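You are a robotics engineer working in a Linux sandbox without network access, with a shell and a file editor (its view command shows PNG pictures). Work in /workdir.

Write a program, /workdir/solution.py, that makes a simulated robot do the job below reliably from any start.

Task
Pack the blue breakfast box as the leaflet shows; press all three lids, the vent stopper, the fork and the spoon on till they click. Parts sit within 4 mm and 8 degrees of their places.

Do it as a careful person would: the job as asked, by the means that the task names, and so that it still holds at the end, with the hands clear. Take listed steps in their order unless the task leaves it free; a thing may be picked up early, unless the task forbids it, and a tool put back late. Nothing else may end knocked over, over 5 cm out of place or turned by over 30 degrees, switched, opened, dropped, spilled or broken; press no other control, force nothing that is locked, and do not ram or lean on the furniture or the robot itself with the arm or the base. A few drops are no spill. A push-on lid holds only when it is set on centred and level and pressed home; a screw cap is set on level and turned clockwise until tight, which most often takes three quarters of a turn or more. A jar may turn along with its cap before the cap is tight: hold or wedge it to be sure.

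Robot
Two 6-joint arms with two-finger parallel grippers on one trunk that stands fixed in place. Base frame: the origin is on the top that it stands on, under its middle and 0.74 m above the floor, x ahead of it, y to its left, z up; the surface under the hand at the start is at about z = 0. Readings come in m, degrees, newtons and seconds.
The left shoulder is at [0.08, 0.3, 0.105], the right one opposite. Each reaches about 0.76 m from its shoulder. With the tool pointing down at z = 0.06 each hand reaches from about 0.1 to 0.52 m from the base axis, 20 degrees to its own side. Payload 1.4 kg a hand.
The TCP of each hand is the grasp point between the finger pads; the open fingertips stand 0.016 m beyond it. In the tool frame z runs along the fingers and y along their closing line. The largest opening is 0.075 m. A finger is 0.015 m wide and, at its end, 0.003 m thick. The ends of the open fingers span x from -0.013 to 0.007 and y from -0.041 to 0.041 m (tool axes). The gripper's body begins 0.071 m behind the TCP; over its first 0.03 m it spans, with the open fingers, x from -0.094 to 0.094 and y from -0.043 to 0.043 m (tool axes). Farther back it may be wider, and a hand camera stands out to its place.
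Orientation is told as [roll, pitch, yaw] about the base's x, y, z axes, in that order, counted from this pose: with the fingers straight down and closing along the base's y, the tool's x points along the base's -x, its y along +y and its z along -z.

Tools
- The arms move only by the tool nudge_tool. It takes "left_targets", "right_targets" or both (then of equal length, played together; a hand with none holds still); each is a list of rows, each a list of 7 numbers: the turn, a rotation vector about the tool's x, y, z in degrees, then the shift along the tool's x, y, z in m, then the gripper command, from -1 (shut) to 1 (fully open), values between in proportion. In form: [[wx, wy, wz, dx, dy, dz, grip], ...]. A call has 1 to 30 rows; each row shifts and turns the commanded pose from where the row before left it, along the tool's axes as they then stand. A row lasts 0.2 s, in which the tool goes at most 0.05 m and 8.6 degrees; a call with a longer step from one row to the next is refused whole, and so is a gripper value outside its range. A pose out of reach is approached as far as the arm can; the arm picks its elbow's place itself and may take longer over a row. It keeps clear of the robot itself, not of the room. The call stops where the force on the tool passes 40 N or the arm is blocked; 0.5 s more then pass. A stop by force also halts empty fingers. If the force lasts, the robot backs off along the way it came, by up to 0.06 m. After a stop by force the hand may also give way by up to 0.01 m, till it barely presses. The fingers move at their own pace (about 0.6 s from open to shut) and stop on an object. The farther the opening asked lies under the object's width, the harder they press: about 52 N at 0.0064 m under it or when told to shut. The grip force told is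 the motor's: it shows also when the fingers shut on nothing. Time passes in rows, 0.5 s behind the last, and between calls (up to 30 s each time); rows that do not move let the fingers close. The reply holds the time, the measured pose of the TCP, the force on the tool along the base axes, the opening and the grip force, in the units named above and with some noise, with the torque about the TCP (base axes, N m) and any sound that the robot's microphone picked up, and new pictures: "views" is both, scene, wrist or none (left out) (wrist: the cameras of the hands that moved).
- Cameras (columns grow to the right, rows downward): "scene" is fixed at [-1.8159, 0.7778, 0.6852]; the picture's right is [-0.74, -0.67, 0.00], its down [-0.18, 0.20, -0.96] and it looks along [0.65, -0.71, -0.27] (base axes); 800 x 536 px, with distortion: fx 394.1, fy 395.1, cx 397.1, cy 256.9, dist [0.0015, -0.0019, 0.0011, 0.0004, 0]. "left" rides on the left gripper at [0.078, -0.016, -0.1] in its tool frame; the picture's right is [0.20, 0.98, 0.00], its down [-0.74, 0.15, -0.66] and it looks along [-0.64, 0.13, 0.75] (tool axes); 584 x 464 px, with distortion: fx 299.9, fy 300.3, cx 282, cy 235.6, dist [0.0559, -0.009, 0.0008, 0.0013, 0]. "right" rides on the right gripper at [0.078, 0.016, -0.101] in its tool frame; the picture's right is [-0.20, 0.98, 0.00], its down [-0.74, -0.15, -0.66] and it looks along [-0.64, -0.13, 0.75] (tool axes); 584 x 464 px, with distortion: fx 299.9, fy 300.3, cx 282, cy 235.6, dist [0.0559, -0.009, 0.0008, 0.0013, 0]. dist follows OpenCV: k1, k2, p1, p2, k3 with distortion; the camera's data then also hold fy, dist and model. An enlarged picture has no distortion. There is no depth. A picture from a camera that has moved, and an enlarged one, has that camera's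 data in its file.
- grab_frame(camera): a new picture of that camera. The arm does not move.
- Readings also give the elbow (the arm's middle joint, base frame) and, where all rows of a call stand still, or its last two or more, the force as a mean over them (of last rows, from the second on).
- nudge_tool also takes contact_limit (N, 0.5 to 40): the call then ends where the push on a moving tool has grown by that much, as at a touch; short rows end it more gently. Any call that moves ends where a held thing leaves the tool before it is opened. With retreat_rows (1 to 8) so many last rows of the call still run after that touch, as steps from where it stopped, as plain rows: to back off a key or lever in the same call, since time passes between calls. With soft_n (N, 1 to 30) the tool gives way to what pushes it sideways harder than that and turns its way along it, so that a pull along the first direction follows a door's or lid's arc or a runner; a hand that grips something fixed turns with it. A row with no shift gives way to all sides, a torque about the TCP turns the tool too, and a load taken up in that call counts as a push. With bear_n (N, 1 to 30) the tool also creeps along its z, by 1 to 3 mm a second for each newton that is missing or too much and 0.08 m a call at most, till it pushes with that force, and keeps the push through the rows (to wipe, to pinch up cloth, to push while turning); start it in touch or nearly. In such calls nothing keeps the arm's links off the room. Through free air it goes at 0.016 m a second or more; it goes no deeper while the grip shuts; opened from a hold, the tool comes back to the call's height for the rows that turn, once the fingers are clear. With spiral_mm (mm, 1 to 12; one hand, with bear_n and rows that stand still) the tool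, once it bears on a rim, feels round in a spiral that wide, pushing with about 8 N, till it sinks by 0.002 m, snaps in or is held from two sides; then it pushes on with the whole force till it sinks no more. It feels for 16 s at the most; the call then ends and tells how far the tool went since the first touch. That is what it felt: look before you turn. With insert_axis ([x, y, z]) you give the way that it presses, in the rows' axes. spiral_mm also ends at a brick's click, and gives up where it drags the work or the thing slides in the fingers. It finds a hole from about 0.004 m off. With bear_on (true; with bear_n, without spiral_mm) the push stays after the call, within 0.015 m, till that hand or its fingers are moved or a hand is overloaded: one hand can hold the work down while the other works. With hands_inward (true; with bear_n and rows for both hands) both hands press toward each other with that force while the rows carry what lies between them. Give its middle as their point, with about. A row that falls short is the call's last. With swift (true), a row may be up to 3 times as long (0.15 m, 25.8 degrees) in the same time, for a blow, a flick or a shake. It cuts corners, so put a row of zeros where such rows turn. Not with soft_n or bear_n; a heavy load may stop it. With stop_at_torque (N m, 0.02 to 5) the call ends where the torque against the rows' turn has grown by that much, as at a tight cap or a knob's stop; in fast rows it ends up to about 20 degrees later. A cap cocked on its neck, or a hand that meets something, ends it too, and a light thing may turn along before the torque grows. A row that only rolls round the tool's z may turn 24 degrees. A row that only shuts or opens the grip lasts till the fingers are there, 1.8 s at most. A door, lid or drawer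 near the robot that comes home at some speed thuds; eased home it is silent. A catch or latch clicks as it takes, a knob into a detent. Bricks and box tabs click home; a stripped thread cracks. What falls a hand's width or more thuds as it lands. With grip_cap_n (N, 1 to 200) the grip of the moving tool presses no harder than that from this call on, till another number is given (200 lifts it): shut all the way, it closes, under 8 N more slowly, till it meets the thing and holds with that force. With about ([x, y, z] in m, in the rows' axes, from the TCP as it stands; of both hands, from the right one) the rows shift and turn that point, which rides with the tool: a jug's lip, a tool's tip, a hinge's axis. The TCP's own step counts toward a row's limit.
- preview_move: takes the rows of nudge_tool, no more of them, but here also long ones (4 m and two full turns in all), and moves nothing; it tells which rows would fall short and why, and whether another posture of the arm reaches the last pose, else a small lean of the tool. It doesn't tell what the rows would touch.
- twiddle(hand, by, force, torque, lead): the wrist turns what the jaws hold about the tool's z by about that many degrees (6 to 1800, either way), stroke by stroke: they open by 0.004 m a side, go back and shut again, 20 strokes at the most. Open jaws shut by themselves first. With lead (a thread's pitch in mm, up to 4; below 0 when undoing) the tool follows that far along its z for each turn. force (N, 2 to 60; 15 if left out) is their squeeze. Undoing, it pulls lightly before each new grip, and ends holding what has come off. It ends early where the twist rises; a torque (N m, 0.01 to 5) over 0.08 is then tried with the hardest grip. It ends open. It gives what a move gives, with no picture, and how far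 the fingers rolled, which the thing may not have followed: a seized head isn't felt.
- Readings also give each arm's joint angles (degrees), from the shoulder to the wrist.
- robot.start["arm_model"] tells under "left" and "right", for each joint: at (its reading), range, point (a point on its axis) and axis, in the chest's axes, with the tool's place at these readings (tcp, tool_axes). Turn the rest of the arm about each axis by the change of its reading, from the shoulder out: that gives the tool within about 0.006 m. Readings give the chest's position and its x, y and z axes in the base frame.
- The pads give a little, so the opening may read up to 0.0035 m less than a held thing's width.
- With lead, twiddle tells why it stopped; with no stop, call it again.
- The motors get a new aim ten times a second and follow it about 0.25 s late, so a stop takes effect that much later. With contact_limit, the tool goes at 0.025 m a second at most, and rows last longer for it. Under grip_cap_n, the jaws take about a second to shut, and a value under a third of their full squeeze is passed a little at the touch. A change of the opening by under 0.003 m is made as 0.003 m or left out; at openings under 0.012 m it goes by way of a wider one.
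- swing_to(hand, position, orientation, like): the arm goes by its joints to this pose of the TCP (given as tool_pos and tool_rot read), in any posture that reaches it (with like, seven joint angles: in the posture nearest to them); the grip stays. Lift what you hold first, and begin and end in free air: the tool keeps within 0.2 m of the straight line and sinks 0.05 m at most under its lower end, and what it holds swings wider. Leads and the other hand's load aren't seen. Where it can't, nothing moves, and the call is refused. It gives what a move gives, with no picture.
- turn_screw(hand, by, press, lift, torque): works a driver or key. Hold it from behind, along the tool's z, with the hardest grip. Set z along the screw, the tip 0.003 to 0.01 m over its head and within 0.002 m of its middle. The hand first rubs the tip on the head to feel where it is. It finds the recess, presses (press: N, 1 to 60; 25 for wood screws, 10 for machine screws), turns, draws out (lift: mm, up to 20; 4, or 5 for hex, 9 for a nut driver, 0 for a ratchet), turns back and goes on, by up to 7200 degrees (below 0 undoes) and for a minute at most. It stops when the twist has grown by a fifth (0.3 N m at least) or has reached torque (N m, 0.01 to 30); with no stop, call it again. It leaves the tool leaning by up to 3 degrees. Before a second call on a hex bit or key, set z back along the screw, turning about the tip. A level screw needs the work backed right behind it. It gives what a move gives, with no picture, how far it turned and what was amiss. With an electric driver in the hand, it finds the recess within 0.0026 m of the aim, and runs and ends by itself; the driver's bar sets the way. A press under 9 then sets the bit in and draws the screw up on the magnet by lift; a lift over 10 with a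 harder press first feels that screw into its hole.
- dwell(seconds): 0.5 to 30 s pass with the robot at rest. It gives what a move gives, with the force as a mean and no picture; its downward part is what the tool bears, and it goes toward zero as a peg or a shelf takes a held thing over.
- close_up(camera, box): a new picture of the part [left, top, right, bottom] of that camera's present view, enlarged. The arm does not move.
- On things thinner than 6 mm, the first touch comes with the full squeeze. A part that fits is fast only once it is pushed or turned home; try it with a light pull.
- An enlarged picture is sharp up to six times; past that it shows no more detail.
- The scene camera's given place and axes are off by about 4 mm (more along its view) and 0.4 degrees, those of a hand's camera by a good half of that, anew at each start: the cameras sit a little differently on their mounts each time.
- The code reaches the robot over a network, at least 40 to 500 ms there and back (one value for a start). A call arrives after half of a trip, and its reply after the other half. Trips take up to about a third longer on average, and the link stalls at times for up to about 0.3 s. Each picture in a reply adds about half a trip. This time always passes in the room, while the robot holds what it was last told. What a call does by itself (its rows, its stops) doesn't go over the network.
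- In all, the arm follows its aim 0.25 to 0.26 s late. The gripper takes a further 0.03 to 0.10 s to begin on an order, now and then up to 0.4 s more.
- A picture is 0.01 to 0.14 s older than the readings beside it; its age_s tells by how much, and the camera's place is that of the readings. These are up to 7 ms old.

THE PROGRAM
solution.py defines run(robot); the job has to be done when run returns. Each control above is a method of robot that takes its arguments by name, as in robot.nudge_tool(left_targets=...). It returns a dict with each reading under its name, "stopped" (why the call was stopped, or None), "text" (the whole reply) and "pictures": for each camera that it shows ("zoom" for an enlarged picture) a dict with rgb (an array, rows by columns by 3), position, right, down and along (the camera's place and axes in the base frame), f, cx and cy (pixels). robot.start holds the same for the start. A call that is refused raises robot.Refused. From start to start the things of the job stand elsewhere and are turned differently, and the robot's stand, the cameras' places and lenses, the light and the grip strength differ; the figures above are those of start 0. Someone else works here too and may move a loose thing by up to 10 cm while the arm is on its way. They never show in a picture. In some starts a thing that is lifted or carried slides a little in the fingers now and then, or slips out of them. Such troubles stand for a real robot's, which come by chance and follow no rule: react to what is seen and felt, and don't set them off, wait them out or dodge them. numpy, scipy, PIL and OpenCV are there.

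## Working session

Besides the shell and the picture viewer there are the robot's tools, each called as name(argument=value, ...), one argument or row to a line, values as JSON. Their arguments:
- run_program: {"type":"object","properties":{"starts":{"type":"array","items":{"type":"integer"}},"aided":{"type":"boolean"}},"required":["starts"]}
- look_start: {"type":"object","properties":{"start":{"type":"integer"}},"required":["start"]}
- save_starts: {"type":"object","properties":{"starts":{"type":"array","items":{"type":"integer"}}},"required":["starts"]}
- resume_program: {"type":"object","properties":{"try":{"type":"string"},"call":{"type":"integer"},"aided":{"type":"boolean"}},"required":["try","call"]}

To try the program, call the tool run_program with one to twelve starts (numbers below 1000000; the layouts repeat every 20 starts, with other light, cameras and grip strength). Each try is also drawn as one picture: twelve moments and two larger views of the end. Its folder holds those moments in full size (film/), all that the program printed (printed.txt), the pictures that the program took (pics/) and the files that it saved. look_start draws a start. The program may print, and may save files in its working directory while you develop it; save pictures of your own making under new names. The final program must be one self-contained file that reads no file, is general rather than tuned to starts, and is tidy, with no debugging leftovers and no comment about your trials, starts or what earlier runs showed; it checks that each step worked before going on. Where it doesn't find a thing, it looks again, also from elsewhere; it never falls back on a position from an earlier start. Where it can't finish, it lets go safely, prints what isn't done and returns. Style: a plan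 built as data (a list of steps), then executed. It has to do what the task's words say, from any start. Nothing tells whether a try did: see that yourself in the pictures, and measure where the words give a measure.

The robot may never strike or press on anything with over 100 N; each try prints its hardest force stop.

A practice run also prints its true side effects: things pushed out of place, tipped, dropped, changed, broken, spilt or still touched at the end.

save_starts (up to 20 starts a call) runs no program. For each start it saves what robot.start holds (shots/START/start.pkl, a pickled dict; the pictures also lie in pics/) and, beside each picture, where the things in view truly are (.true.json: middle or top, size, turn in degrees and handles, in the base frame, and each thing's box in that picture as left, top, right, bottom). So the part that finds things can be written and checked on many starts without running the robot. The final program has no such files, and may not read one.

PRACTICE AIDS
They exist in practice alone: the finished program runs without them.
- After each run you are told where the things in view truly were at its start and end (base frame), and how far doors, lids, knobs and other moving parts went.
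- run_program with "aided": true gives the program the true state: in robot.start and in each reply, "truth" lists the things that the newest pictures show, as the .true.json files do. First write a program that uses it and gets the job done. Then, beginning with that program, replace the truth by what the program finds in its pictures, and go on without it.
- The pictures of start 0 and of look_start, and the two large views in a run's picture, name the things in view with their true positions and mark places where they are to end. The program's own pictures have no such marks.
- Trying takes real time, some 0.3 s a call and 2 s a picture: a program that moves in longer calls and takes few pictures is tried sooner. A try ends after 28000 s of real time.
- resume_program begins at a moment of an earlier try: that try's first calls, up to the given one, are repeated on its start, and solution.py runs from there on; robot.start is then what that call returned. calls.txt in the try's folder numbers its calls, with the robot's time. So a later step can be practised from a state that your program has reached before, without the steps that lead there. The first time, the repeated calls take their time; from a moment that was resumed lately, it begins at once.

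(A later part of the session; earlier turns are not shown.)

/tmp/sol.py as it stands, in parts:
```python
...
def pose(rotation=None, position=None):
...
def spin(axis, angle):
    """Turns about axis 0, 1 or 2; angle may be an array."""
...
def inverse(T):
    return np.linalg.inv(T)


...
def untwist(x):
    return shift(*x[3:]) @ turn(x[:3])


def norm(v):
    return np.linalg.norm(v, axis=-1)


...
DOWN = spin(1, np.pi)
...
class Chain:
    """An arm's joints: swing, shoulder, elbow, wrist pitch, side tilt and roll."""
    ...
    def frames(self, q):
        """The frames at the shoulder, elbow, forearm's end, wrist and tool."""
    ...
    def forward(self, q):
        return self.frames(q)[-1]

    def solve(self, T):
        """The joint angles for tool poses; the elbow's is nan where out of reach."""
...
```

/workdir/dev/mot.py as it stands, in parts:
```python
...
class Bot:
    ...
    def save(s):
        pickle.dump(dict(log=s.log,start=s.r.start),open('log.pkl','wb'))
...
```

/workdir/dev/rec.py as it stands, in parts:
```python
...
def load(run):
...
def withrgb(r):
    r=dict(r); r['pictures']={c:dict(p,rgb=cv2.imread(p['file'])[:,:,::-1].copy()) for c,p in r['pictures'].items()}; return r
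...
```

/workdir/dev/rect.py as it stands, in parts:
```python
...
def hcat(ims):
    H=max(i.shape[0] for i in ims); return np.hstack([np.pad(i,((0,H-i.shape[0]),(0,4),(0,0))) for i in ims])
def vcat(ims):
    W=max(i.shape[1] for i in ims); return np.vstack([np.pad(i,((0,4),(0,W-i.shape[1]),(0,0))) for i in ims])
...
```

```bash
cd /workdir; cat solution.py; cat dev/rec.py dev/sfm.py dev/errfit.py dev/rect.py dev/build.py
```

```text
import sys; sys.path.insert(0,'/workdir/dev')
from mot import *
import build,rec; S=build.load()
SURVEY=[(8,16,83,79,-33,97),(7,-33,125,79,-36,90),(-30,-24,127,75,-36,87),(-86,-48,129,73,-40,91),(-25,-45,127,69,36,-98),(-14,6,80,79,39,-93),(22,-6,87,80,36,-85),(108,-47,128,66,36,-100)]
def run(robot):
    robot=rec.Rec(robot); b=Bot(robot)
    for h,s in(('left',1),('right',-1)):
        c=S.Chain(robot.start,h); q0=c.solve(b.T(h))
        for q in SURVEY:
            q=np.radians(q)*[s,1,1,1,s,s]; n=int(np.abs(q-q0).max()/0.1)+1
            P=c.forward(np.linspace(q0,q,n+1)[1:]); b.rows(h,list(P)); q0=q
            e=np.linalg.norm(b.T(h)[:3,3]-P[-1][:3,3])
            if e>0.004: print(h,np.degrees(q),e,b.last['text'][:300])
            robot.close_up(camera=h,box=[0,0,584,464])
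"""Records the robot's replies so that a try can be replayed offline."""
import pickle,glob,cv2,numpy as np
def strip(r):
    r=dict(r); r['pictures']={c:{k:v for k,v in p.items() if k!='rgb'} for c,p in r.get('pictures',{}).items()}; return r
class Rec:
    def __init__(s,robot):
        s._r=robot; s.Refused=robot.Refused; s.start=robot.start; s.f=open('calls.pkl','wb'); pickle.dump(strip(robot.start),s.f); s.n=0; s.npic=0
    def __getattr__(s,name):
        def call(**k):
            s.n+=1
            try: r=getattr(s._r,name)(**k)
            except s.Refused as e:
                pickle.dump((name,k,str(e)),s.f); s.f.flush(); raise
            if r.get('pictures'): s.npic+=1
            pickle.dump((name,k,strip(r)),s.f); s.f.flush(); return r
        return call
def load(run):
    out=[]
    with open(run+'/calls.pkl','rb') as f:
        try:
            while True: out.append(pickle.load(f))
        except (EOFError,pickle.UnpicklingError): pass
    files=sorted(glob.glob(run+'/pics/*_zoom.png'),key=lambda f:int(f.split('/')[-1].split('_')[0])); i=0
    for name,k,r in out[1:]:
        if isinstance(r,dict) and 'zoom' in r['pictures']:
            r['pictures']['zoom']['file']=files[i] if i<len(files) else None; i+=1
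    return out[0],out[1:]
def withrgb(r):
    r=dict(r); r['pictures']={c:dict(p,rgb=cv2.imread(p['file'])[:,:,::-1].copy()) for c,p in r['pictures'].items()}; return r
class End(BaseException): pass
class Replay:
    class Refused(Exception): pass
    def __init__(s,run,stop=None):
        s.start,s.calls=load(run); s.n=0; s.npic=0; s.stop=stop
    def __getattr__(s,name):
        def call(**k):
            if s.n>=len(s.calls) or (s.stop and s.n>=s.stop): raise End()
            nm,kk,r=s.calls[s.n]; s.n+=1
            if nm!=name: raise End(f'call {s.n}: {name} but recorded {nm}')
            if isinstance(r,str): raise s.Refused(r)
            if r.get('pictures'): s.npic+=1
            return withrgb(r)
        return call
import sys,pickle
from kin import *
from scipy.optimize import least_squares
from scipy.sparse import lil_matrix
np.set_printoptions(precision=2,suppress=True,linewidth=200)
def campose(p):
    U,_,V=np.linalg.svd(np.c_[p['right'],p['down'],p['along']]); return pose(U@V,p['position'])
def Kof(p): return np.array([[p['f'],0,p['cx']],[0,p.get('fy',p['f']),p['cy']],[0,0,1]])
def und(p,uv): return cv2.undistortPoints(np.asarray(uv,float).reshape(-1,1,2),Kof(p),np.asarray(p.get('dist',np.zeros(5)),float)).reshape(-1,2)
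def sfm(L):
    sift=cv2.SIFT_create(contrastThreshold=0.012); F=[]
    for l in L:
        p=l['pic']; im=p['rgb']; g=cv2.cvtColor(im,cv2.COLOR_RGB2GRAY)
        f=cv2.GaussianBlur(im,(0,0),2).astype(float)
        m=((f[...,0]>f[...,2]*1.15)&(f[...,0]<f[...,2]*2.2)&(g>80)).astype(np.uint8)
        m=cv2.erode(m,np.ones((9,9),np.uint8))
        # rectify to the table plane with the read pose
        C=campose(p); s=0.0008
        xs,ys=np.meshgrid(np.arange(-0.05,0.6,s),np.arange(-0.35,0.4,s))
        P=(np.c_[xs.ravel(),ys.ravel(),0*xs.ravel()]-C[:3,3])@C[:3,:3]
        bad=(P[:,2]<0.05)|(np.abs(P[:,:2]).max(1)>1.1*P[:,2]); P[bad]=[5,5,1]
        x,y=P[:,0]/P[:,2],P[:,1]/P[:,2]; k1,k2,p1,p2,_=p['dist']; r2=x*x+y*y; d=1+k1*r2+k2*r2*r2
        u=((x*d+2*p1*x*y+p2*(r2+2*x*x))*p['f']+p['cx']); v=((y*d+p1*(r2+2*y*y)+2*p2*x*y)*p['fy']+p['cy']); u[bad]=-100
        u=u.reshape(xs.shape).astype(np.float32); v=v.reshape(xs.shape).astype(np.float32)
        G=cv2.remap(g,u,v,cv2.INTER_CUBIC); M=cv2.erode(cv2.remap(m,u,v,cv2.INTER_NEAREST),np.ones((9,9),np.uint8))
        kp,de=sift.detectAndCompute(G,M)
        pt=np.array([k.pt for k in kp],np.float32)
        uv=np.c_[cv2.remap(u,pt[None,:,0],pt[None,:,1],cv2.INTER_LINEAR)[0],cv2.remap(v,pt[None,:,0],pt[None,:,1],cv2.INTER_LINEAR)[0]]
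        F.append((pt*s,und(p,uv),de))
    prs=[]; bf=cv2.BFMatcher()
    for i in range(len(L)):
        for j in range(i):
            ms=[a for a,b in bf.knnMatch(F[i][2],F[j][2],k=2) if a.distance<0.8*b.distance and np.linalg.norm(F[i][0][a.queryIdx]-F[j][0][a.trainIdx])<0.07]
            if len(ms)<15: continue
            a=np.array([m.queryIdx for m in ms]);b=np.array([m.trainIdx for m in ms])
            H,inl=cv2.findHomography(F[i][0][a],F[j][0][b],cv2.RANSAC,0.001)
            if H is None or inl.sum()<15: continue
            k=np.flatnonzero(inl)[:40]; prs.append((i,j,F[i][1][a[k]],F[j][1][b[k]]))
    I=np.concatenate([[p[0]]*len(p[2]) for p in prs]);Jx=np.concatenate([[p[1]]*len(p[2]) for p in prs])
    A=np.vstack([p[2] for p in prs]);B=np.vstack([p[3] for p in prs]);A=np.c_[A,np.ones(len(A))];B=np.c_[B,np.ones(len(B))]
    C0=np.array([campose(l['pic']) for l in L]); n=len(L)
    def poses(x):
        x=x.reshape(n,6); return Rot.from_rotvec(x[:,:3]).as_matrix()@C0[:,:3,:3],C0[:,:3,3]+x[:,3:]
    def res(x):
        R,t=poses(x); d=np.einsum('nij,nj->ni',R[I],A); X=t[I]-d*(t[I][:,2]/d[:,2])[:,None]
        Y=np.einsum('nji,nj->ni',R[Jx],X-t[Jx]); e=(Y[:,:2]/Y[:,2:]-B[:,:2])*300
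        return np.r_[e.ravel(),(x.reshape(n,6)*[1,1,1,10,10,10]).ravel()]
    r=least_squares(res,np.zeros(6*n),loss='soft_l1',f_scale=0.5,x_scale=0.01,max_nfev=40)
    R,t=poses(r.x); print('pairs',len(prs),'med res',np.median(np.abs(r.fun[:2*len(A)])))
    cnt=np.bincount(np.r_[I,Jx],minlength=n)
    return [pose(R[i],t[i]) for i in range(n)],cnt
if __name__=='__main__':
    D=pickle.load(open(sys.argv[1]+'/log.pkl','rb')); L=D['log']
    C,cnt=sfm(L); pickle.dump((C,cnt),open(sys.argv[1]+'/sfm.pkl','wb'))
    for l,c,k in zip(L,C,cnt):
        c0=campose(l['pic']); T=read_pose(l['read'],l['h']); Tt=c@inv(c0)@T
        print(l['h'][0],k,np.round(np.degrees(joints(l['read'],l['h']))),'rot',np.degrees(logr(Tt[:3,:3]@T[:3,:3].T)),'tcp',(Tt-T)[:3,3]*1000)
from sfm import *
def fit(run,mode):
    D=pickle.load(open(run+'/log.pkl','rb')); L=D['log']; C,cnt=pickle.load(open(run+'/sfm.pkl','rb'))
    K={h:Kin(D['start'],h) for h in('left','right')}
    idx=[i for i in range(len(L)) if cnt[i]>60]
    pre=[]
    for i in idx:
        l=L[i];h=l['h'];q=joints(l['read'],h);F,P,A=K[h].fk(q,True); T=read_pose(l['read'],h)
        # gravity torque of a lumped wrist and hand
        g=np.array([0,0,-1.]); hand=(F@[0,0,-0.11,1])[:3]
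        tau=np.array([A[j]@(np.cross(hand-P[j],g)*1.0+(np.cross(P[3]-P[j],g)*0.9 if j<3 else 0)+(np.cross(P[2]-P[j],g)*1.5 if j<2 else 0)) for j in range(6)])
        pre.append((h,q,F,T,campose(l['pic']),C[i],tau))
    def res(x,show=False):
        G=pose(rotv([0,0,x[0]]),[x[1],x[2],0]); o=[]
        for h,q,F,T,c0,c,tau in pre:
            y=x[4:22] if h=='left' else x[22:40]
            Tt=K[h].fk(q+y[:6]+y[12:18]*tau*(mode>0))@inv(F)@T
            cm=Tt@inv(T)@c0@pose(rotv(y[6:9]),y[9:12]); cc=c.copy(); cc[:3,3]*=1+x[3]; cc=G@cc
            o.append(np.r_[np.degrees(logr(cm[:3,:3]@cc[:3,:3].T))/0.1,((cm@[0,0,.25,1])-(cc@[0,0,.25,1]))[:3]*1000/0.5])
        o=np.array(o)
        if show: print('rms deg',np.sqrt((o[:,:3]**2).mean(0))*.1,'mm',np.sqrt((o[:,3:]**2).mean(0))*.5)
        s=np.r_[[0.04]*6,[0.004]*3,[0.002]*3,[0.05]*6]
        return np.r_[o.ravel(),x[4:]/np.r_[s,s]]
    r=least_squares(res,np.zeros(40),x_scale=0.01); res(r.x,True); x=r.x
    print('gauge',np.degrees(x[0]),x[1:3]*1000,x[3])
    for y in(x[4:22],x[22:]): print('off',np.degrees(y[:6]),'mount',np.degrees(y[6:9]),y[9:12]*1000,'sag',np.degrees(y[12:]))
for run in sys.argv[1:]:
    for mode in (0,1): fit(run,mode)
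from sfm import *
OFF={'left':np.radians([0.86,0.62,-1.11,-3.38,1.25,-3.33]),'right':np.radians([-1.74,0.58,-0.35,-2.32,-1.86,-1.87])}
MNT={'left':pose(rotv(np.radians([-0.09,-0.13,-0.09])),[0.00027,0.00043,0.00426]),'right':pose(rotv(np.radians([-0.38,0.06,0])),[-0.00126,-0.0002,-0.00285])}
def truetool(D,l,h):
    k=Kin(D['start'],h); q=joints(l['read'],h); return k.fk(q+OFF[h])@inv(k.fk(q))@read_pose(l['read'],h)
def truecam(D,l):
    h=l['h']; return truetool(D,l,h)@inv(read_pose(l['read'],h))@campose(l['pic'])@MNT[h]
def rectify(p,CO,o,a,b,ra,rb,s,grid=10):
    "plane o + a*u + b*v (mm) in a frame whose pose in the camera is CO; s px per mm"
    us,vs=np.meshgrid(np.arange(ra[0],ra[1],1/s),np.arange(rb[0],rb[1],1/s))
    X=(np.array(o)+us[...,None]*np.array(a)+vs[...,None]*np.array(b))/1000
    P=X@CO[:3,:3].T+CO[:3,3]
    im=cv2.remap(p['rgb'],(P[...,0]/P[...,2]*p['f']+p['cx']).astype(np.float32),(P[...,1]/P[...,2]*p['f']+p['cy']).astype(np.float32),cv2.INTER_CUBIC)
    ov=im.copy()
    for u in range(int(np.ceil(ra[0]/grid))*grid,ra[1],grid):
        x=int(round((u-ra[0])*s)); cv2.line(ov,(x,0),(x,im.shape[0]),(255,255,0),1); cv2.putText(im,str(u),(x+1,10),0,0.35,(255,0,255),1)
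    for v in range(int(np.ceil(rb[0]/grid))*grid,rb[1],grid):
        y=int(round((v-rb[0])*s)); cv2.line(ov,(0,y),(im.shape[1],y),(255,255,0),1); cv2.putText(im,str(v),(1,y-1),0,0.35,(255,0,255),1)
    return cv2.addWeighted(im,0.7,ov,0.3,0)
def hcat(ims):
    H=max(i.shape[0] for i in ims); return np.hstack([np.pad(i,((0,H-i.shape[0]),(0,4),(0,0))) for i in ims])
def vcat(ims):
    W=max(i.shape[1] for i in ims); return np.vstack([np.pad(i,((0,4),(0,W-i.shape[1]),(0,0))) for i in ims])
def save(im,n='a'): cv2.imwrite(f'/workdir/v/{n}.png',im[:,:,::-1])
import glob
def source(): return ''.join(open(f).read() for f in sorted(glob.glob('/workdir/src/*.py')))
def load():
    import types,sys
    m=types.ModuleType('sol'); sys.modules['sol']=m; open('/tmp/sol.py','w').write(source()); exec(compile(source(),'/tmp/sol.py','exec'),m.__dict__); return m
```

```bash
cd /workdir; cat dev/mot.py dev/kin.py | head -120; ls runs/008_start1 runs/008_start1/pics | head -50; cat shots/1/pics/000_scene.true.json | head -c 2500; cat > dev/view8.py <<'E'
import sys; from rect import *
import rec
run=sys.argv[1]; st,calls=rec.load(run)
ims=[rec.withrgb(r)['pictures']['zoom']['rgb'] for n,k,r in calls if n=='close_up']
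print(ims[0].shape)
ims=[cv2.resize(i,(480,381),interpolation=cv2.INTER_AREA)[:270] for i in ims]
save(vcat([hcat(ims[i:i+4]) for i in range(0,16,4)]))
E
cd dev; python view8.py ../runs/008_start1
```

```text
from kin import *
import pickle
class Bot:
    def __init__(s,robot):
        s.r=robot; s.last=robot.start; s.kin={h:Kin(robot.start,h) for h in('left','right')}
        s.cmd={h:read_pose(robot.start,h) for h in s.kin}; s.grip={h:1.0 for h in s.kin}; s.log=[]
        s.mount={}
        for h in s.kin:
            p=robot.start['pictures'][h]; U,_,V=np.linalg.svd(np.c_[p['right'],p['down'],p['along']])
            s.mount[h]=inv(s.cmd[h])@pose(U@V,p['position'])
    def T(s,h): return read_pose(s.last,h)
    def rows(s,h,poses,**k):
        rows=[];C=s.cmd[h]
        for P in poses:
            D=inv(C)@P; w=np.degrees(logr(D[:3,:3]))
            n=max(1,int(np.ceil(max(np.linalg.norm(w)/8,np.linalg.norm(D[:3,3])/0.045))))
            prev=np.eye(4)
            for i in range(1,n+1):
                cur=pose(rotv(np.radians(w)*i/n),D[:3,3]*i/n); d=inv(prev)@cur; prev=cur
                rows.append([*np.degrees(logr(d[:3,:3])),*d[:3,3],s.grip[h]])
            C=P
        rows=[[float(x) for x in r] for r in rows]
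        for i in range(0,len(rows),30):
            s.last=s.r.nudge_tool(**{h+'_targets':rows[i:i+30]},**k)
            if s.last['stopped']:
                print('stopped',s.last['stopped']); s.cmd[h]=s.T(h); return False
        s.cmd[h]=C
        return True
    def go(s,h,T):
        k=s.kin[h]; q0=joints(s.last,h); q,ok=k.ik(T,q0)
        if not ok: q,ok=k.ik(T)
        if not ok: print('no ik',h,T[:3,3]); return False
        n=int(np.abs(q-q0).max()/0.08)+1
        P=[k.fk(q0+(q-q0)*i/n) for i in range(1,n+1)]; P[-1]=T
        return s.rows(h,P+[T])
    def snap(s,h,tag,box=None):
        r=s.r.grab_frame(camera=h) if box is None else s.r.close_up(camera=h,box=[int(x) for x in box])
        p=r['pictures'][h if box is None else 'zoom']
        s.log.append(dict(tag=tag,h=h,pic=p,read={k:v for k,v in s.last.items() if k not in('pictures','text')},truth=r.get('truth')))
        return p
    def save(s):
        pickle.dump(dict(log=s.log,start=s.r.start),open('log.pkl','wb'))
    def aim(s,h,target,R,dist):
        "tool pose with orientation R whose camera sees target at pixel (282,130) from dist"
        M=s.mount[h]; d=np.array([0,-0.35,1.]);d/=np.linalg.norm(d)
        pc=M@np.r_[d*dist,1]
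        return pose(R,np.array(target)-R@pc[:3])
import numpy as np, cv2
from scipy.spatial.transform import Rotation as Rot
R0=np.diag([-1.,1,-1])
def rotv(v): return cv2.Rodrigues(np.asarray(v,float).reshape(3,1))[0]
def logr(R): return Rot.from_matrix(R).as_rotvec()
def pose(R=None,p=None):
    T=np.eye(4)
    if R is not None: T[:3,:3]=R
    if p is not None: T[:3,3]=p
    return T
def inv(T): return pose(T[:3,:3].T,-T[:3,:3].T@T[:3,3])
def rpy(a): return Rot.from_euler('xyz',a,degrees=True).as_matrix()@R0
def to_rpy(R): return Rot.from_matrix(R@R0).as_euler('xyz',degrees=True)
def read_pose(r,h): return pose(rpy(r[h+'_tool_rot']),r[h+'_tool_pos'])
J=[0,1,3,4,5,6]
class Kin:
    def __init__(s,start,h):
        m=start['arm_model'][h]
        s.q0=np.radians(np.array(m['at'])[J]); s.lim=np.radians(np.array(m['range'])[J])
        c=np.array(start['chest position'])
        s.pt=np.array(m['point'])[J]+c; a=np.array(m['axis'])[J]; s.ax=a/np.linalg.norm(a,axis=1)[:,None]
        U,_,V=np.linalg.svd(np.array(m['tool_axes']).T)
        s.T0=pose(U@V,np.array(m['tcp'])+c)
    def fk(s,q,full=False):
        T=np.eye(4);P=[];A=[]
        for i in range(6):
            P.append(T[:3,:3]@s.pt[i]+T[:3,3]);A.append(T[:3,:3]@s.ax[i])
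            R=rotv(s.ax[i]*(q[i]-s.q0[i])); T=T@pose(R,s.pt[i]-R@s.pt[i])
        T=T@s.T0
        return (T,np.array(P),np.array(A)) if full else T
    def ik(s,T,q=None):
        q=s.q0.copy() if q is None else q.copy()
        for it in range(60):
            F,P,A=s.fk(q,True)
            e=np.r_[T[:3,3]-F[:3,3],0.2*logr(T[:3,:3]@F[:3,:3].T)]
            if np.linalg.norm(e)<1e-5: return q,True
            Jm=np.vstack([np.cross(A,F[:3,3]-P).T,0.2*A.T])
            d=np.linalg.solve(Jm.T@Jm+1e-5*np.eye(6),Jm.T@e)
            d*=min(1,0.4/np.abs(d).max())
            q=np.clip(q+d,s.lim[:,0],s.lim[:,1])
        return q,False
def joints(r,h): return np.radians(np.array(r[h+'_joint angles'])[J])
runs/008_start1:
calls.pkl
calls.txt
film
film.png
pics
printed.txt
solution.py

runs/008_start1/pics:
000_left.json
000_left.png
000_right.json
000_right.png
000_scene.json
000_scene.png
002_zoom.json
002_zoom.png
005_zoom.json
005_zoom.png
007_zoom.json
007_zoom.png
010_zoom.json
010_zoom.png
014_zoom.json
014_zoom.png
017_zoom.json
017_zoom.png
019_zoom.json
019_zoom.png
022_zoom.json
022_zoom.png
025_zoom.json
025_zoom.png
027_zoom.json
027_zoom.png
030_zoom.json
030_zoom.png
032_zoom.json
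032_zoom.png
036_zoom.json
036_zoom.png
039_zoom.json
039_zoom.png
041_zoom.json
041_zoom.png
044_zoom.json
044_zoom.png
{"time_s": 0.0, "things": [{"name": "blue breakfast box", "centre": [0.326, 0.015, 0.028], "size": [0.192, 0.124, 0.056], "yaw": -97.0, "tilt": 0, "foot_top_z": [0.0, 0.056], "box": [188, 245, 239, 276]}, {"name": "long divider", "centre": [0.404, 0.228, 0.033], "size": [0.007, 0.116, 0.046], "yaw": -90.0, "tilt": 0, "foot_top_z": [0.01, 0.056], "box": [154, 267, 169, 282]}, {"name": "green dip pot", "centre": [0.24, 0.146, 0.021], "size": [0.042, 0.042, 0.036], "yaw": -1.0, "tilt": 90, "foot_top_z": [-0.003, 0.045], "box": [194, 274, 206, 285]}, {"name": "red dip pot", "centre": [0.234, 0.395, 0.028], "size": [0.042, 0.042, 0.036], "yaw": -90.0, "tilt": 0, "foot_top_z": [0.01, 0.046], "box": [139, 299, 153, 311]}, {"name": "toasted sandwich", "centre": [0.159, 0.455, 0.016], "size": [0.098, 0.044, 0.031], "yaw": -91.0, "tilt": 0, "foot_top_z": [0.0, 0.031], "box": [125, 311, 157, 332]}, {"name": "toasted sandwich", "centre": [0.519, 0.322, 0.021], "size": [0.098, 0.044, 0.031], "yaw": -109.0, "tilt": 10, "foot_top_z": [0.0, 0.043], "box": [116, 270, 143, 286]}, {"name": "green pot lid", "centre": [0.314, 0.31, 0.015], "size": [0.048, 0.048, 0.01], "yaw": -90.0, "tilt": 0, "foot_top_z": [0.01, 0.021], "box": [150, 288, 163, 296]}, {"name": "red pot lid", "centre": [0.144, 0.194, 0.005], "size": [0.048, 0.048, 0.01], "yaw": 165.0, "tilt": 0, "foot_top_z": [0.0, 0.011], "box": [200, 290, 210, 298]}, {"name": "box lid", "centre": [0.404, -0.225, 0.026], "size": [0.199, 0.131, 0.031], "yaw": -90.0, "tilt": 0, "foot_top_z": [0.01, 0.041], "box": [221, 231, 266, 252]}, {"name": "orange fork", "centre": [0.234, -0.209, 0.023], "size": [0.137, 0.024, 0.009], "yaw":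 -90.0, "tilt": 0, "foot_top_z": [0.018, 0.027], "box": [251, 244, 275, 255]}, {"name": "orange spoon", "centre": [0.294, -0.208, 0.023], "size": [0.137, 0.031, 0.009], "yaw": -90.0, "tilt": 0, "foot_top_z": [0.018, 0.027], "box": [244, 240, 265, 252]}, {"name": "grey packing board", "centre": [0.344, 0.335, 0.013], "size": [0.3, 0.3, 0.026], "yaw": -90.0, "tilt": 0, "foot_top_z": [0.0, 0.026], "box": [96, 270, 176, 322]}, {"name": "black packing board", "centre": [0.344, -0.255, 0.009], "size": [0.3, 0.3, 0.018], "yaw": -90.0, "tilt": 0, "foot_top_z": [0.0, 0.018], "box": [216, 228, 289, 263]}, {"name": "napkin", "centre": [0.326, -0.52, 0.024], "corners": [[0.217, -0.545, 0.006], [0.367, -0.616, 0.008], [0.412, -0.49, 0.01], [0.207, -0.433, 0.003]], "top_z": 0.079, "own_corners": [[0.333, -0.535, 0.001(462, 584, 3)
```

View /workdir/v/a.png

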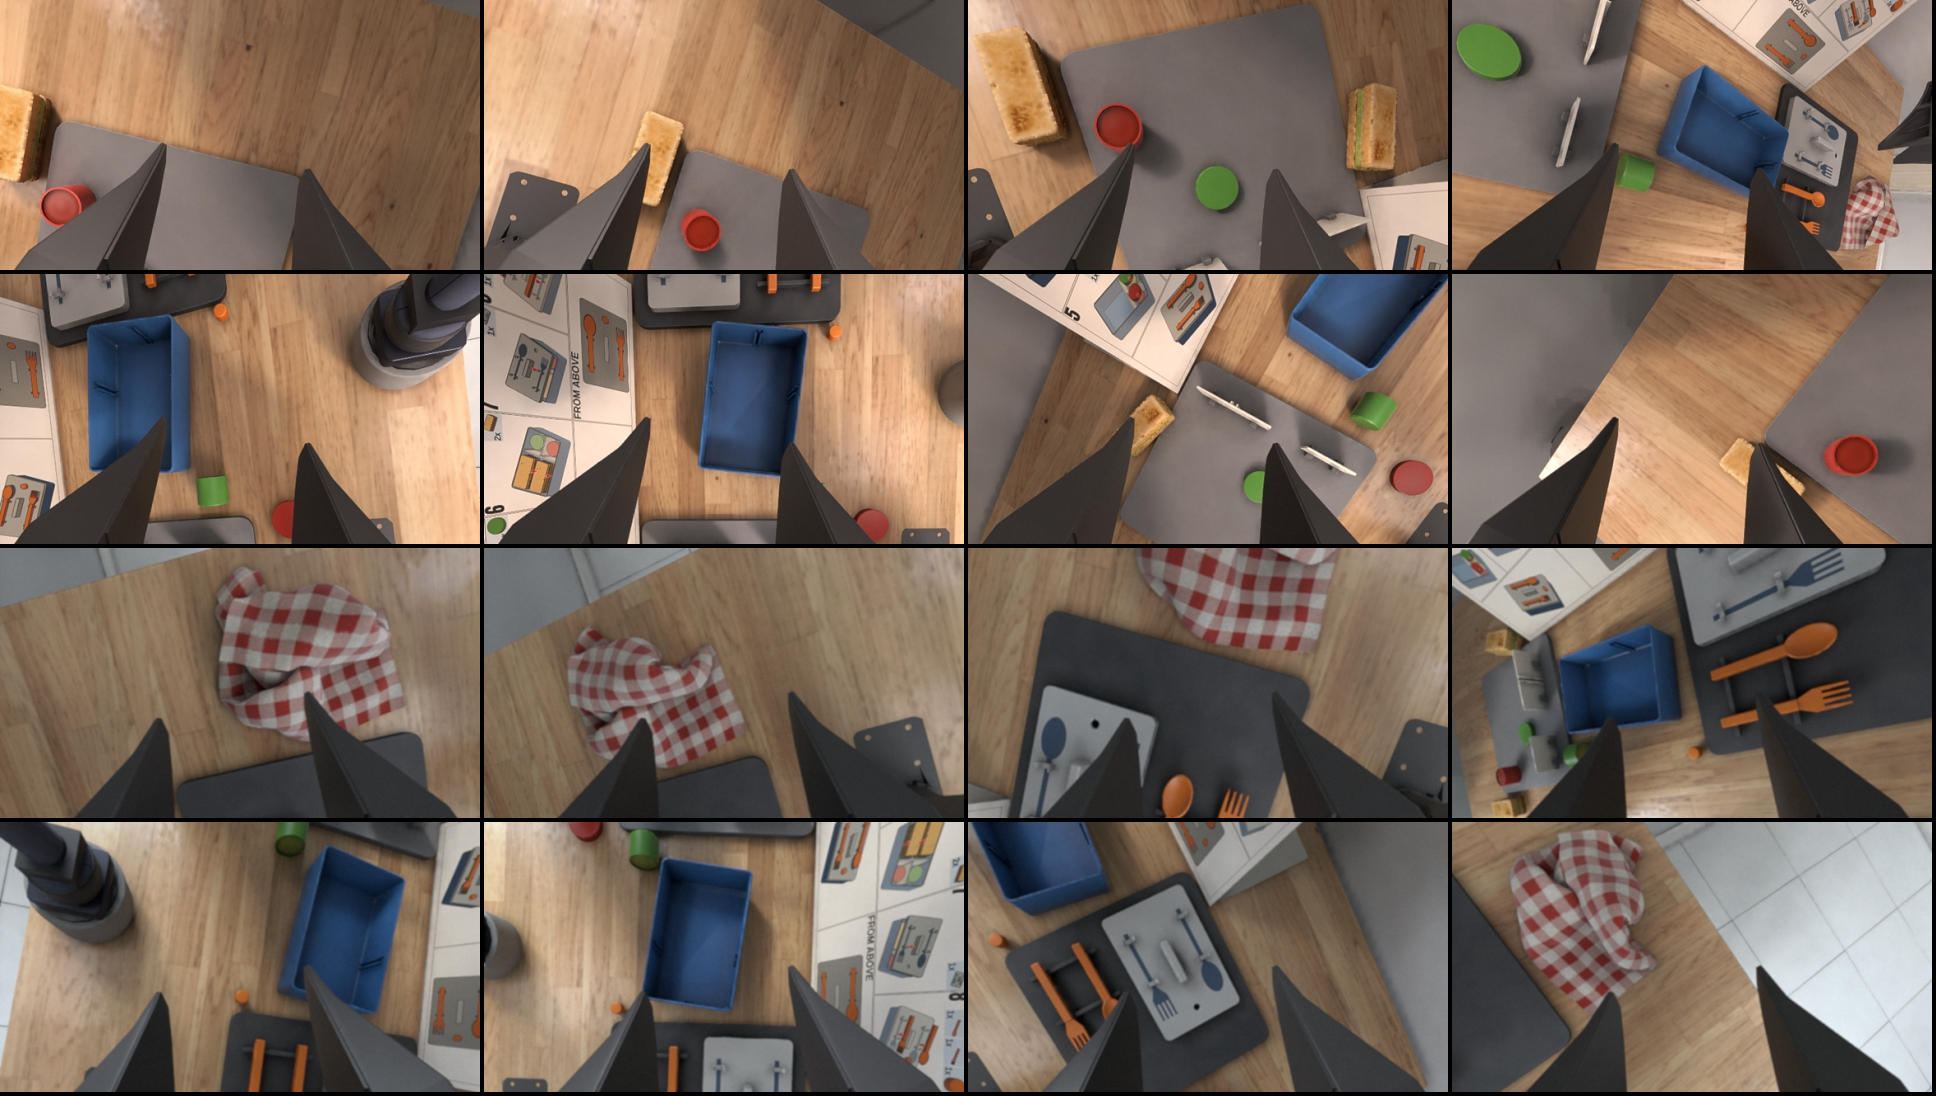

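```bash
cd /workdir; cat > dev/cal1.py <<'E'
import sys,pickle,time,glob
import numpy as np,cv2
import build,rec; S=build.load()
from sol import *
np.set_printoptions(precision=2,suppress=True,linewidth=200)
def campose(p):
    U,_,V=np.linalg.svd(np.c_[p['right'],p['down'],p['along']]); return pose(U@V,p['position'])
def readpose(r,h): return pose(Rotation.from_euler('xyz',r[h+'_tool_rot'],degrees=True).as_matrix(),r[h+'_tool_pos'])@DOWN
def loadviews(run):
    st,calls=rec.load(run); V=[]
    ch={h:Chain(st,h) for h in('left','right')}; mt={h:inverse(readpose(st,h))@campose(st['pictures'][h]) for h in ch}
    for n,k,r in calls:
        if n!='close_up': continue
        p=rec.withrgb(r)['pictures']['zoom']; h=k['camera']; C=campose(p)
        V.append(dict(h=h,rgb=p['rgb'],f=p['f'],c=np.array([p['cx'],p['cy']]),C=C,q=ch[h].solve(C@inverse(mt[h])),w=r[h+'_width']))
    return st,ch,mt,V
def features(v,C,s=0.001):
    im=v['rgb']; f=cv2.GaussianBlur(im,(0,0),2).astype(np.float32)+1
    m=((f[...,0]>f[...,2]*1.2)&(f[...,0]<f[...,2]*2.6)&(f[...,1]<f[...,0]*0.92)&(f[...,1]>f[...,0]*0.55)&(f[...,0]>50)).astype(np.uint8)
    m=cv2.erode(m,np.ones((5,5),np.uint8))
    o=np.r_[C[:2,3]-0.42]
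    K=np.array([[v['f'],0,v['c'][0]],[0,v['f'],v['c'][1]],[0,0,1]]); H=K@inverse(C)[:3]@np.array([[s,0,o[0]],[0,s,o[1]],[0,0,0],[0,0,1]])
    n=int(0.84/s); g=np.log(im.astype(np.float32).sum(2)+10)
    G=cv2.warpPerspective(g,H,(n,n),flags=cv2.INTER_CUBIC|cv2.WARP_INVERSE_MAP); M=cv2.warpPerspective(m,H,(n,n),flags=cv2.INTER_NEAREST|cv2.WARP_INVERSE_MAP).astype(np.float32)
    ys,xs=np.mgrid[:n,:n]; M*=(H[2,0]*xs+H[2,1]*ys+H[2,2])>0.05
    B=cv2.GaussianBlur(G*M,(0,0),8)/(cv2.GaussianBlur(M,(0,0),8)+1e-4)
    G=np.clip(128+(G-B)*M*700,0,255).astype(np.uint8)
    kp,de=cv2.SIFT_create(1500,contrastThreshold=0.01,edgeThreshold=14).detectAndCompute(G,cv2.erode(M.astype(np.uint8),np.ones((7,7),np.uint8)))
    if len(kp)<5: return None
    pt=np.array([k.pt for k in kp]); r=np.c_[pt,np.ones(len(pt))]@(np.linalg.inv(K)@H).T
    return pt*s+o,r/r[:,2:],de,G
def matches(V):
    F=[features(v,v['C']) for v in V]; bf=cv2.BFMatcher(); out=[]
    for i in range(len(V)):
        for j in range(i):
            if F[i] is None or F[j] is None: continue
            near=(norm(F[i][0][:,None]-F[j][0][None])<0.08).astype(np.uint8)
            if not near.any(): continue
            ms=[m[0] for m in bf.knnMatch(F[i][2],F[j][2],k=2,mask=near) if len(m)==2 and m[0].distance<0.8*m[1].distance]
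            if len(ms)<10: continue
            a=np.array([m.queryIdx for m in ms]);b=np.array([m.trainIdx for m in ms])
            H,inl=cv2.findHomography(F[i][0][a],F[j][0][b],cv2.RANSAC,0.0012)
            if H is None or inl.sum()<10: continue
            k=np.flatnonzero(inl); k=k[np.linspace(0,len(k)-1,min(len(k),40)).astype(int)]; out.append((i,j,F[i][1][a[k]],F[j][1][b[k]],inl.sum()))
    return out
if __name__=='__main__':
    for run in sys.argv[1:]:
        st,ch,mt,V=loadviews(run); t=time.time(); M=matches(V); pickle.dump(M,open(run+'/m.pkl','wb'))
        cnt=np.zeros(16,int); x=0
        for i,j,a,b,n in M: cnt[i]+=n; cnt[j]+=n; x+=n*((i<8)!=(j<8))
        print(run[-8:],len(M),cnt,'cross',x,'%.1fs'%(time.time()-t))
E
cd dev; python cal1.py ../runs/008_start*
```

```text
Traceback (most recent call last):
  File "/workdir/dev/cal1.py", line 48, in <module>
    st,ch,mt,V=loadviews(run); t=time.time(); M=matches(V); pickle.dump(M,open(run+'/m.pkl','wb'))
               ~~~~~~~~~^^^^^
  File "/workdir/dev/cal1.py", line 15, in loadviews
    V.append(dict(h=h,rgb=p['rgb'],f=p['f'],c=np.array([p['cx'],p['cy']]),C=C,q=ch[h].solve(C@inverse(mt[h])),w=r[h+'_width']))
                                                                                                                ~^^^^^^^^^^^^
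KeyError: 'left_width'
```

```bash
cd /workdir/dev; python - <<'E'
import rec
st,calls=rec.load('../runs/008_start1')
print(calls[1][2]); print(calls[0][2].keys()); print(calls[0][2]['text'])
E
sed -i "s/w=r\[h+'_width'\]/w=0.075/" cal1.py; python cal1.py ../runs/008_start*
```

```text
{'stopped': None, 'text': '1.03 times; it has an f, cx and cy of its own', '1.03 times; it has an f, cx and cy of its own': '', 'pictures': {'zoom': {'position': array([0.3816, 0.4839, 0.3178]), 'right': array([0.9754, 0.2064, 0.0767]), 'down': array([ 0.1936, -0.9699,  0.1478]), 'along': array([ 0.1049, -0.1293, -0.986 ]), 'f': 307.6, 'cx': 286.9, 'cy': 234.7, 'age_s': 0.045, 'file': '../runs/008_start1/pics/002_zoom.png'}}}
dict_keys(['stopped', 'text', 't', 'left_tool_pos', 'left_tool_rot', 'left_ft_force', 'left_torque', 'left_width', 'left_gripper_force', 'left_joint angles', 'left_elbow', 'right_tool_pos', 'right_tool_rot', 'right_ft_force', 'right_torque', 'right_width', 'right_gripper_force', 'right_joint angles', 'right_elbow', "left joints allow a turn about the tool's z of", 'chest position', 'chest axes', 'pictures'])
t: 4.2
left_tool_pos: [0.3941, 0.473, 0.1899]
left_tool_rot: [-2.3, 32.7, -89.1]
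left_ft_force: [3.4, -0.3, 0.9]
left_torque: [0.01, -0.02, 0.04]
left_width: 0.0749
left_gripper_force: 0.1
left_joint angles: [-7.7, 15.9, 0.0, 83.1, 79.4, 122.7, -96.7]
left_elbow: [0.1519, 0.3118, 0.3588]
right_tool_pos: [0.3994, -0.2978, 0.1304]
right_tool_rot: [0.3, -0.4, -0.1]
right_ft_force: [0.1, 0.0, -0.8]
right_torque: [-0.02, 0.01, 0.0]
right_width: 0.0749
right_gripper_force: 0.1
right_joint angles: [0.2, 24.8, 0.0, 72.9, 81.9, 89.7, 0.3]
right_elbow: [0.1909, -0.3, 0.345]
left joints allow a turn about the tool's z of: [20.0, -220.0]
chest position: [0.0, 0.0, 0.105]
chest axes: [[1.0, 0.0, 0.0], [0.0, 1.0, 0.0], [0.0, 0.0, 1.0]]
8_start0 54 [245 266 185 620 679 459 264 225 234 416 265 734 598 608 587 293] cross 1099 7.7s
8_start1 46 [379 520 109 639 588 511 371 353 147 307 189 201 361 370 168 279] cross 588 7.5s
_start10 47 [425 567 230 506 537 380 395 485  83 131  70 247 373 212 149  82] cross 615 7.8s
_start13 52 [ 71 163 112 286 347 305 239 120 422 437 437 397 538 474 419 327] cross 599 7.7s
_start15 61 [430 533 449 738 888 767 510 403 298 490 461 820 747 721 456 329] cross 1474 7.9s
8_start2 62 [ 666  708  643  934 1021 1036  696  552  409  450  366 1035  947  894  904  151] cross 1914 8.1s
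8_start3 48 [591 824 476 704 700 758 659 503 106 105  71 246 293 317 154  85] cross 705 8.3s
8_start4 53 [329 451 166 459 589 658 479 292 349 451 344 603 616 539 387 236] cross 831 7.6s
8_start5 55 [ 512  604  415  883 1073  731  575  444  315  512  381  761  953  816  741  210] cross 1823 7.8s
8_start6 53 [293 282 201 479 563 706 451 111 118  96 369 131 183 208 289 114] cross 578 7.2s
8_start8 49 [150 174 120 182 194 220 191 202 342 416 216 604 536 519 484 190] cross 501 8.1s
8_start9 53 [615 702 553 553 860 601 590 651 168 206  92 385 502 302 245 145] cross 859 7.8s
```

```bash
cd /workdir/dev; cat > cal2.py <<'E'
from cal1 import *
def torque(ch,q):
    sh,el,en,wr,to=ch.frames(q)
    P=[sh[:3,3],sh[:3,3],el[:3,3],en[:3,3],wr[:3,3],wr[:3,3]]; A=[UP,sh[:3,1],el[:3,1],en[:3,1],(en@spin(1,0))[:3,0],wr[:3,2]]
    hand=(to@[-0.01,0,-0.11,1])[:3]; g=-UP*9.8
    return np.array([A[j]@(np.cross(hand-P[j],g)*0.9+(np.cross(en[:3,3]-P[j],g)*0.9 if j<3 else 0)+(np.cross(el[:3,3]-P[j],g)*1.2 if j<2 else 0)) for j in range(6)])
def ba(run,mode,slack=(0.1*DEG,0.5*MM)):
    st,ch,mt,V=loadviews(run); M=pickle.load(open(run+'/m.pkl','rb'))
    I=np.concatenate([[p[0]]*len(p[2]) for p in M]);J=np.concatenate([[p[1]]*len(p[2]) for p in M]);A=np.vstack([p[2] for p in M]);B=np.vstack([p[3] for p in M])
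    Q=np.array([v['q'] for v in V]); tau=np.array([torque(ch[v['h']],v['q']) for v in V])
    dq=np.sign(np.diff(np.r_[Q[:1]*0,Q],axis=0)); 
    for k,h in ((0,'left'),(8,'right')): dq[k]=np.sign(Q[k]-ch[h].solve(readpose(st,h)))
    sig=np.r_[[0.5*DEG]*3,[0.5*DEG]*3][:0]
    sig=np.r_[[1.5*DEG]*3,[2.5*DEG]*3,[0.25*DEG]*3,[3*MM]*3,[0.3*DEG*(mode&1>0)]*6,[0.3*DEG*(mode&2>0)]*6,[0.3*DEG*(mode&4>0)]*6]
    n=len(sig)
    def cams(x):
        C=[]
        for k,h in enumerate(('left','right')):
            y=x[n*k:n*k+n]*sig; s=slice(8*k,8*k+8)
            C.append(ch[h].forward(Q[s]+y[:6]+y[12:18]*tau[s]+y[18:24]*dq[s]+y[24:30]*np.tanh(tau[s]*10))@mt[h]@untwist(y[6:12]))
        C=np.concatenate(C); d=x[2*n:].reshape(16,6)
        C[:,:3,:3]=Rotation.from_rotvec(d[:,:3]*slack[0]).as_matrix()@C[:,:3,:3]; C[:,:3,3]+=d[:,3:]*slack[1]
        return C
    def res(x):
        C=cams(x); R=C[:,:3,:3]; t=C[:,:3,3]
        d=np.einsum('nij,nj->ni',R[I],A); X=t[I]-d*(t[I][:,2]/d[:,2])[:,None]
        Y=np.einsum('nji,nj->ni',R[J],X-t[J]); e=(Y[:,:2]/Y[:,2:]-B[:,:2]).ravel()*300/0.4
        return np.r_[e/(1+e*e/4)**0.25,x]
    r=least_squares(res,np.zeros(2*n+96),max_nfev=25); x=r.x
    sd=np.sqrt(np.diag(np.linalg.inv(r.jac.T@r.jac)))
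    print(run[-8:],'mode',mode,'res %.2f'%np.median(np.abs(r.fun[:2*len(A)]*0.4)),'slack rms',np.sqrt((x[2*n:].reshape(16,6)**2).mean(0)),'cost %.0f'%r.cost)
    out={}
    for k,h in enumerate(('left','right')):
        y=x[n*k:n*k+n]*sig; out[h]=y
        print('   off',y[:6]/DEG,'m',y[6:9]/DEG,y[9:12]/MM,*[y[12+6*i:18+6*i]/DEG for i in range(3) if mode>>i&1])
    if mode==0 and run.endswith('start0'): print('sd',sd[:6]*sig[:6]/DEG,sd[6:9]*sig[6:9]/DEG,sd[9:12]*3)
    pickle.dump((out,cams(x)),open(run+f'/ba{mode}.pkl','wb'))
if __name__=='__main__':
    for run in sys.argv[2:]:
        for m in sys.argv[1].split(','): ba(run,int(m))
E
export OMP_NUM_THREADS=1 OPENBLAS_NUM_THREADS=1; time python cal2.py 0,1,2,4 ../runs/008_start{0,2,5,15}
```

```text
8_start0 mode 0 res 0.22 slack rms [1.84 2.94 2.82 2.27 2.26 1.47] cost 10788
   off [-1.68  0.55 -0.09  0.54 -1.82 -0.37] m [-0.28 -0.   -0.03] [0.79 4.72 0.38]
   off [-0.95  0.1   2.1   1.12  1.82  2.41] m [-0.28 -0.14 -0.06] [-2.11 -0.36 -9.67]
sd [0.1  0.07 0.45 0.45 0.05 0.26] [0.04 0.17 0.19] [0.61 0.3  1.98]
8_start0 mode 1 res 0.22 slack rms [1.88 2.69 2.92 2.11 2.01 1.36] cost 10751
   off [-1.61  0.23  0.22  1.16 -1.8  -0.29] m [-0.13 -0.03 -0.04] [0.3  4.79 3.18] [-0.    0.08 -0.21  0.75  0.3  -0.59]
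   off [-0.86 -0.    0.47  1.28  1.81  2.41] m [-0.18 -0.14 -0.06] [-1.99 -0.34 -9.32] [ 0.    0.03  0.33  0.12  0.2  -0.38]
8_start0 mode 2 res 0.21 slack rms [1.43 2.67 2.87 2.3  2.38 1.45] cost 10762
   off [-1.73  0.57 -0.23  0.55 -1.9  -0.48] m [-0.28  0.07  0.03] [1.15 4.83 0.97] [-0.04  0.03  0.23 -0.03 -0.19  0.03]
   off [-0.96  0.12  2.21  1.01  1.87  2.4 ] m [-0.25 -0.15 -0.07] [ -2.26  -0.17 -10.18] [-0.03  0.05  0.06  0.08 -0.09  0.02]
8_start0 mode 4 res 0.22 slack rms [2.06 2.52 2.89 2.07 1.89 1.48] cost 10734
   off [-1.61  0.26 -0.17  0.48 -1.8  -0.3 ] m [-0.39 -0.01 -0.03] [0.47 4.76 1.3 ] [ 0.    0.36 -0.01  0.37 -0.07 -0.24]
   off [-0.87  0.    1.98  0.97  1.81  2.36] m [-0.22 -0.15 -0.07] [-1.97 -0.44 -9.93] [ 0.    0.16  0.08  0.25  0.07 -0.18]
8_start2 mode 0 res 0.17 slack rms [2.68 3.99 1.17 1.14 2.14 2.17] cost 5706
   off [-1.32 -0.01  0.31 -0.52 -0.7  -0.37] m [-0.09  0.15  0.19] [-3.39  2.55 -7.12]
   off [-1.15 -0.22  2.18 -0.1  -0.58  1.72] m [ 0.14 -0.07 -0.  ] [-2.17 -1.54 -3.4 ]
8_start2 mode 1 res 0.17 slack rms [2.65 3.66 1.07 0.83 1.72 1.8 ] cost 5664
   off [-1.33 -0.24 -0.26  0.07 -0.69 -0.31] m [0.06 0.13 0.19] [-3.77  2.49 -4.51] [-0.    0.06 -0.01  0.54  0.3  -0.51]
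   off [-1.15 -0.5   0.81  0.56 -0.59  1.64] m [ 0.26 -0.04  0.01] [-1.59 -1.63 -0.15] [ 0.    0.07  0.14  0.76  0.2  -0.51]
8_start2 mode 2 res 0.17 slack rms [2.48 3.62 1.64 1.19 2.18 1.8 ] cost 5665
   off [-1.24 -0.02  0.36 -0.54 -0.86 -0.29] m [0.08 0.21 0.25] [-3.45  2.57 -7.66] [-0.03 -0.12 -0.07  0.   -0.37  0.03]
   off [-1.25 -0.21  1.86  0.17 -0.59  1.72] m [ 0.14 -0.14 -0.06] [-2.05 -1.52 -2.05] [-0.07 -0.07  0.05 -0.03 -0.09 -0.  ]
8_start2 mode 4 res 0.18 slack rms [2.74 3.47 1.17 0.83 1.7  2.07] cost 5665
   off [-1.3  -0.17  0.2  -0.6  -0.69 -0.29] m [-0.21  0.12  0.18] [-3.6   2.39 -6.23] [ 0.    0.2   0.01  0.29 -0.11 -0.21]
   off [-1.17 -0.42  1.97 -0.28 -0.59  1.63] m [-0.11 -0.02  0.04] [-1.8  -1.77 -2.06] [ 0.    0.24  0.08  0.44 -0.26 -0.21]
8_start5 mode 0 res 0.21 slack rms [3.47 4.97 1.63 1.5  2.32 4.1 ] cost 8268
   off [-0.92  0.44 -1.   -0.14 -1.23 -1.88] m [-0.15 -0.02 -0.05] [ 1.05 -3.15 -0.79]
   off [-0.69 -0.01  1.67 -1.94 -1.02 -1.06] m [ 0.17 -0.04 -0.04] [-0.55  1.66 -4.12]
8_start5 mode 1 res 0.22 slack rms [3.31 4.65 1.43 1.39 2.19 4.  ] cost 8230
   off [-0.86  0.18 -0.46  0.51 -1.23 -1.86] m [ 0.08  0.03 -0.01] [ 0.87 -3.01  1.06] [-0.    0.06 -0.22 -0.1   0.48 -0.23]
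   off [-0.6  -0.16  0.44 -1.59 -1.01 -1.12] m [ 0.36 -0.01 -0.02] [-0.17  1.56 -2.11] [ 0.    0.04  0.16  0.79  0.38 -1.01]
8_start5 mode 2 res 0.21 slack rms [3.35 4.24 2.27 1.57 2.45 3.68] cost 8159
   off [-0.74  0.44 -0.81 -0.21 -1.3  -1.69] m [-0.04 -0.04 -0.07] [ 0.83 -3.   -1.91] [-0.11 -0.11 -0.21  0.11 -0.23 -0.03]
   off [-0.63 -0.01  1.3  -1.63 -0.71 -0.97] m [ 0.43 -0.15 -0.13] [-0.59  1.66 -3.2 ] [ 0.04 -0.14  0.09 -0.09 -0.56  0.06]
8_start5 mode 4 res 0.21 slack rms [3.39 4.37 1.58 1.45 2.16 4.15] cost 8221
   off [-0.84  0.27 -1.17  0.07 -1.21 -1.84] m [-0.    0.04 -0.  ] [ 0.91 -3.07 -0.11] [ 0.    0.22 -0.05  0.11  0.17 -0.07]
   off [-0.62 -0.18  1.74 -2.35 -1.01 -1.16] m [-0.06  0.01 -0.  ] [-0.36  1.45 -3.83] [-0.    0.12  0.07  0.31 -0.23 -0.47]
_start15 mode 0 res 0.18 slack rms [1.66 2.24 1.08 1.52 1.81 1.1 ] cost 2956
   off [-0.28 -0.09  0.84  0.67  0.34  1.28] m [-0.2  -0.13 -0.13] [ 1.65  1.8  -7.95]
   off [ 0.33 -0.24  1.36  0.8   1.19 -0.9 ] m [-0.27  0.15  0.1 ] [ 0.68  0.38 -5.24]
_start15 mode 1 res 0.17 slack rms [1.64 1.95 1.05 0.99 1.56 1.12] cost 2924
   off [-0.28 -0.31 -0.1   1.17  0.35  1.32] m [-0.08 -0.14 -0.13] [ 1.4   1.82 -5.84] [ 0.    0.06  0.1   0.35  0.26 -0.16]
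   off [ 0.35 -0.46  0.52  1.31  1.18 -0.93] m [-0.14  0.16  0.1 ] [ 0.92  0.37 -3.25] [-0.    0.06  0.08  0.26  0.27 -0.13]
_start15 mode 2 res 0.17 slack rms [1.21 2.13 1.37 1.4  1.76 0.92] cost 2930
   off [-0.21 -0.03  0.78  0.65  0.29  1.3 ] m [-0.19 -0.09 -0.09] [ 1.78  1.9  -7.89] [-0.08  0.04  0.07 -0.   -0.18 -0.02]
   off [ 0.27 -0.18  1.33  0.74  1.28 -0.91] m [-0.21  0.1   0.06] [ 0.5   0.64 -5.45] [-0.09  0.04  0.1   0.03 -0.19  0.01]
_start15 mode 4 res 0.17 slack rms [1.63 1.91 1.06 1.23 1.44 0.99] cost 2926
   off [-0.27 -0.22  0.6   0.8   0.35  1.31] m [-0.26 -0.13 -0.12] [ 1.44  1.71 -6.72] [ 0.    0.19  0.02  0.19 -0.04 -0.05]
   off [ 0.34 -0.36  1.04  0.95  1.18 -0.92] m [-0.23  0.13  0.08] [ 0.9   0.29 -4.1 ] [ 0.    0.19  0.04  0.22  0.05 -0.02]
real	0m28.909s
user	0m28.397s
sys	0m0.468s
```

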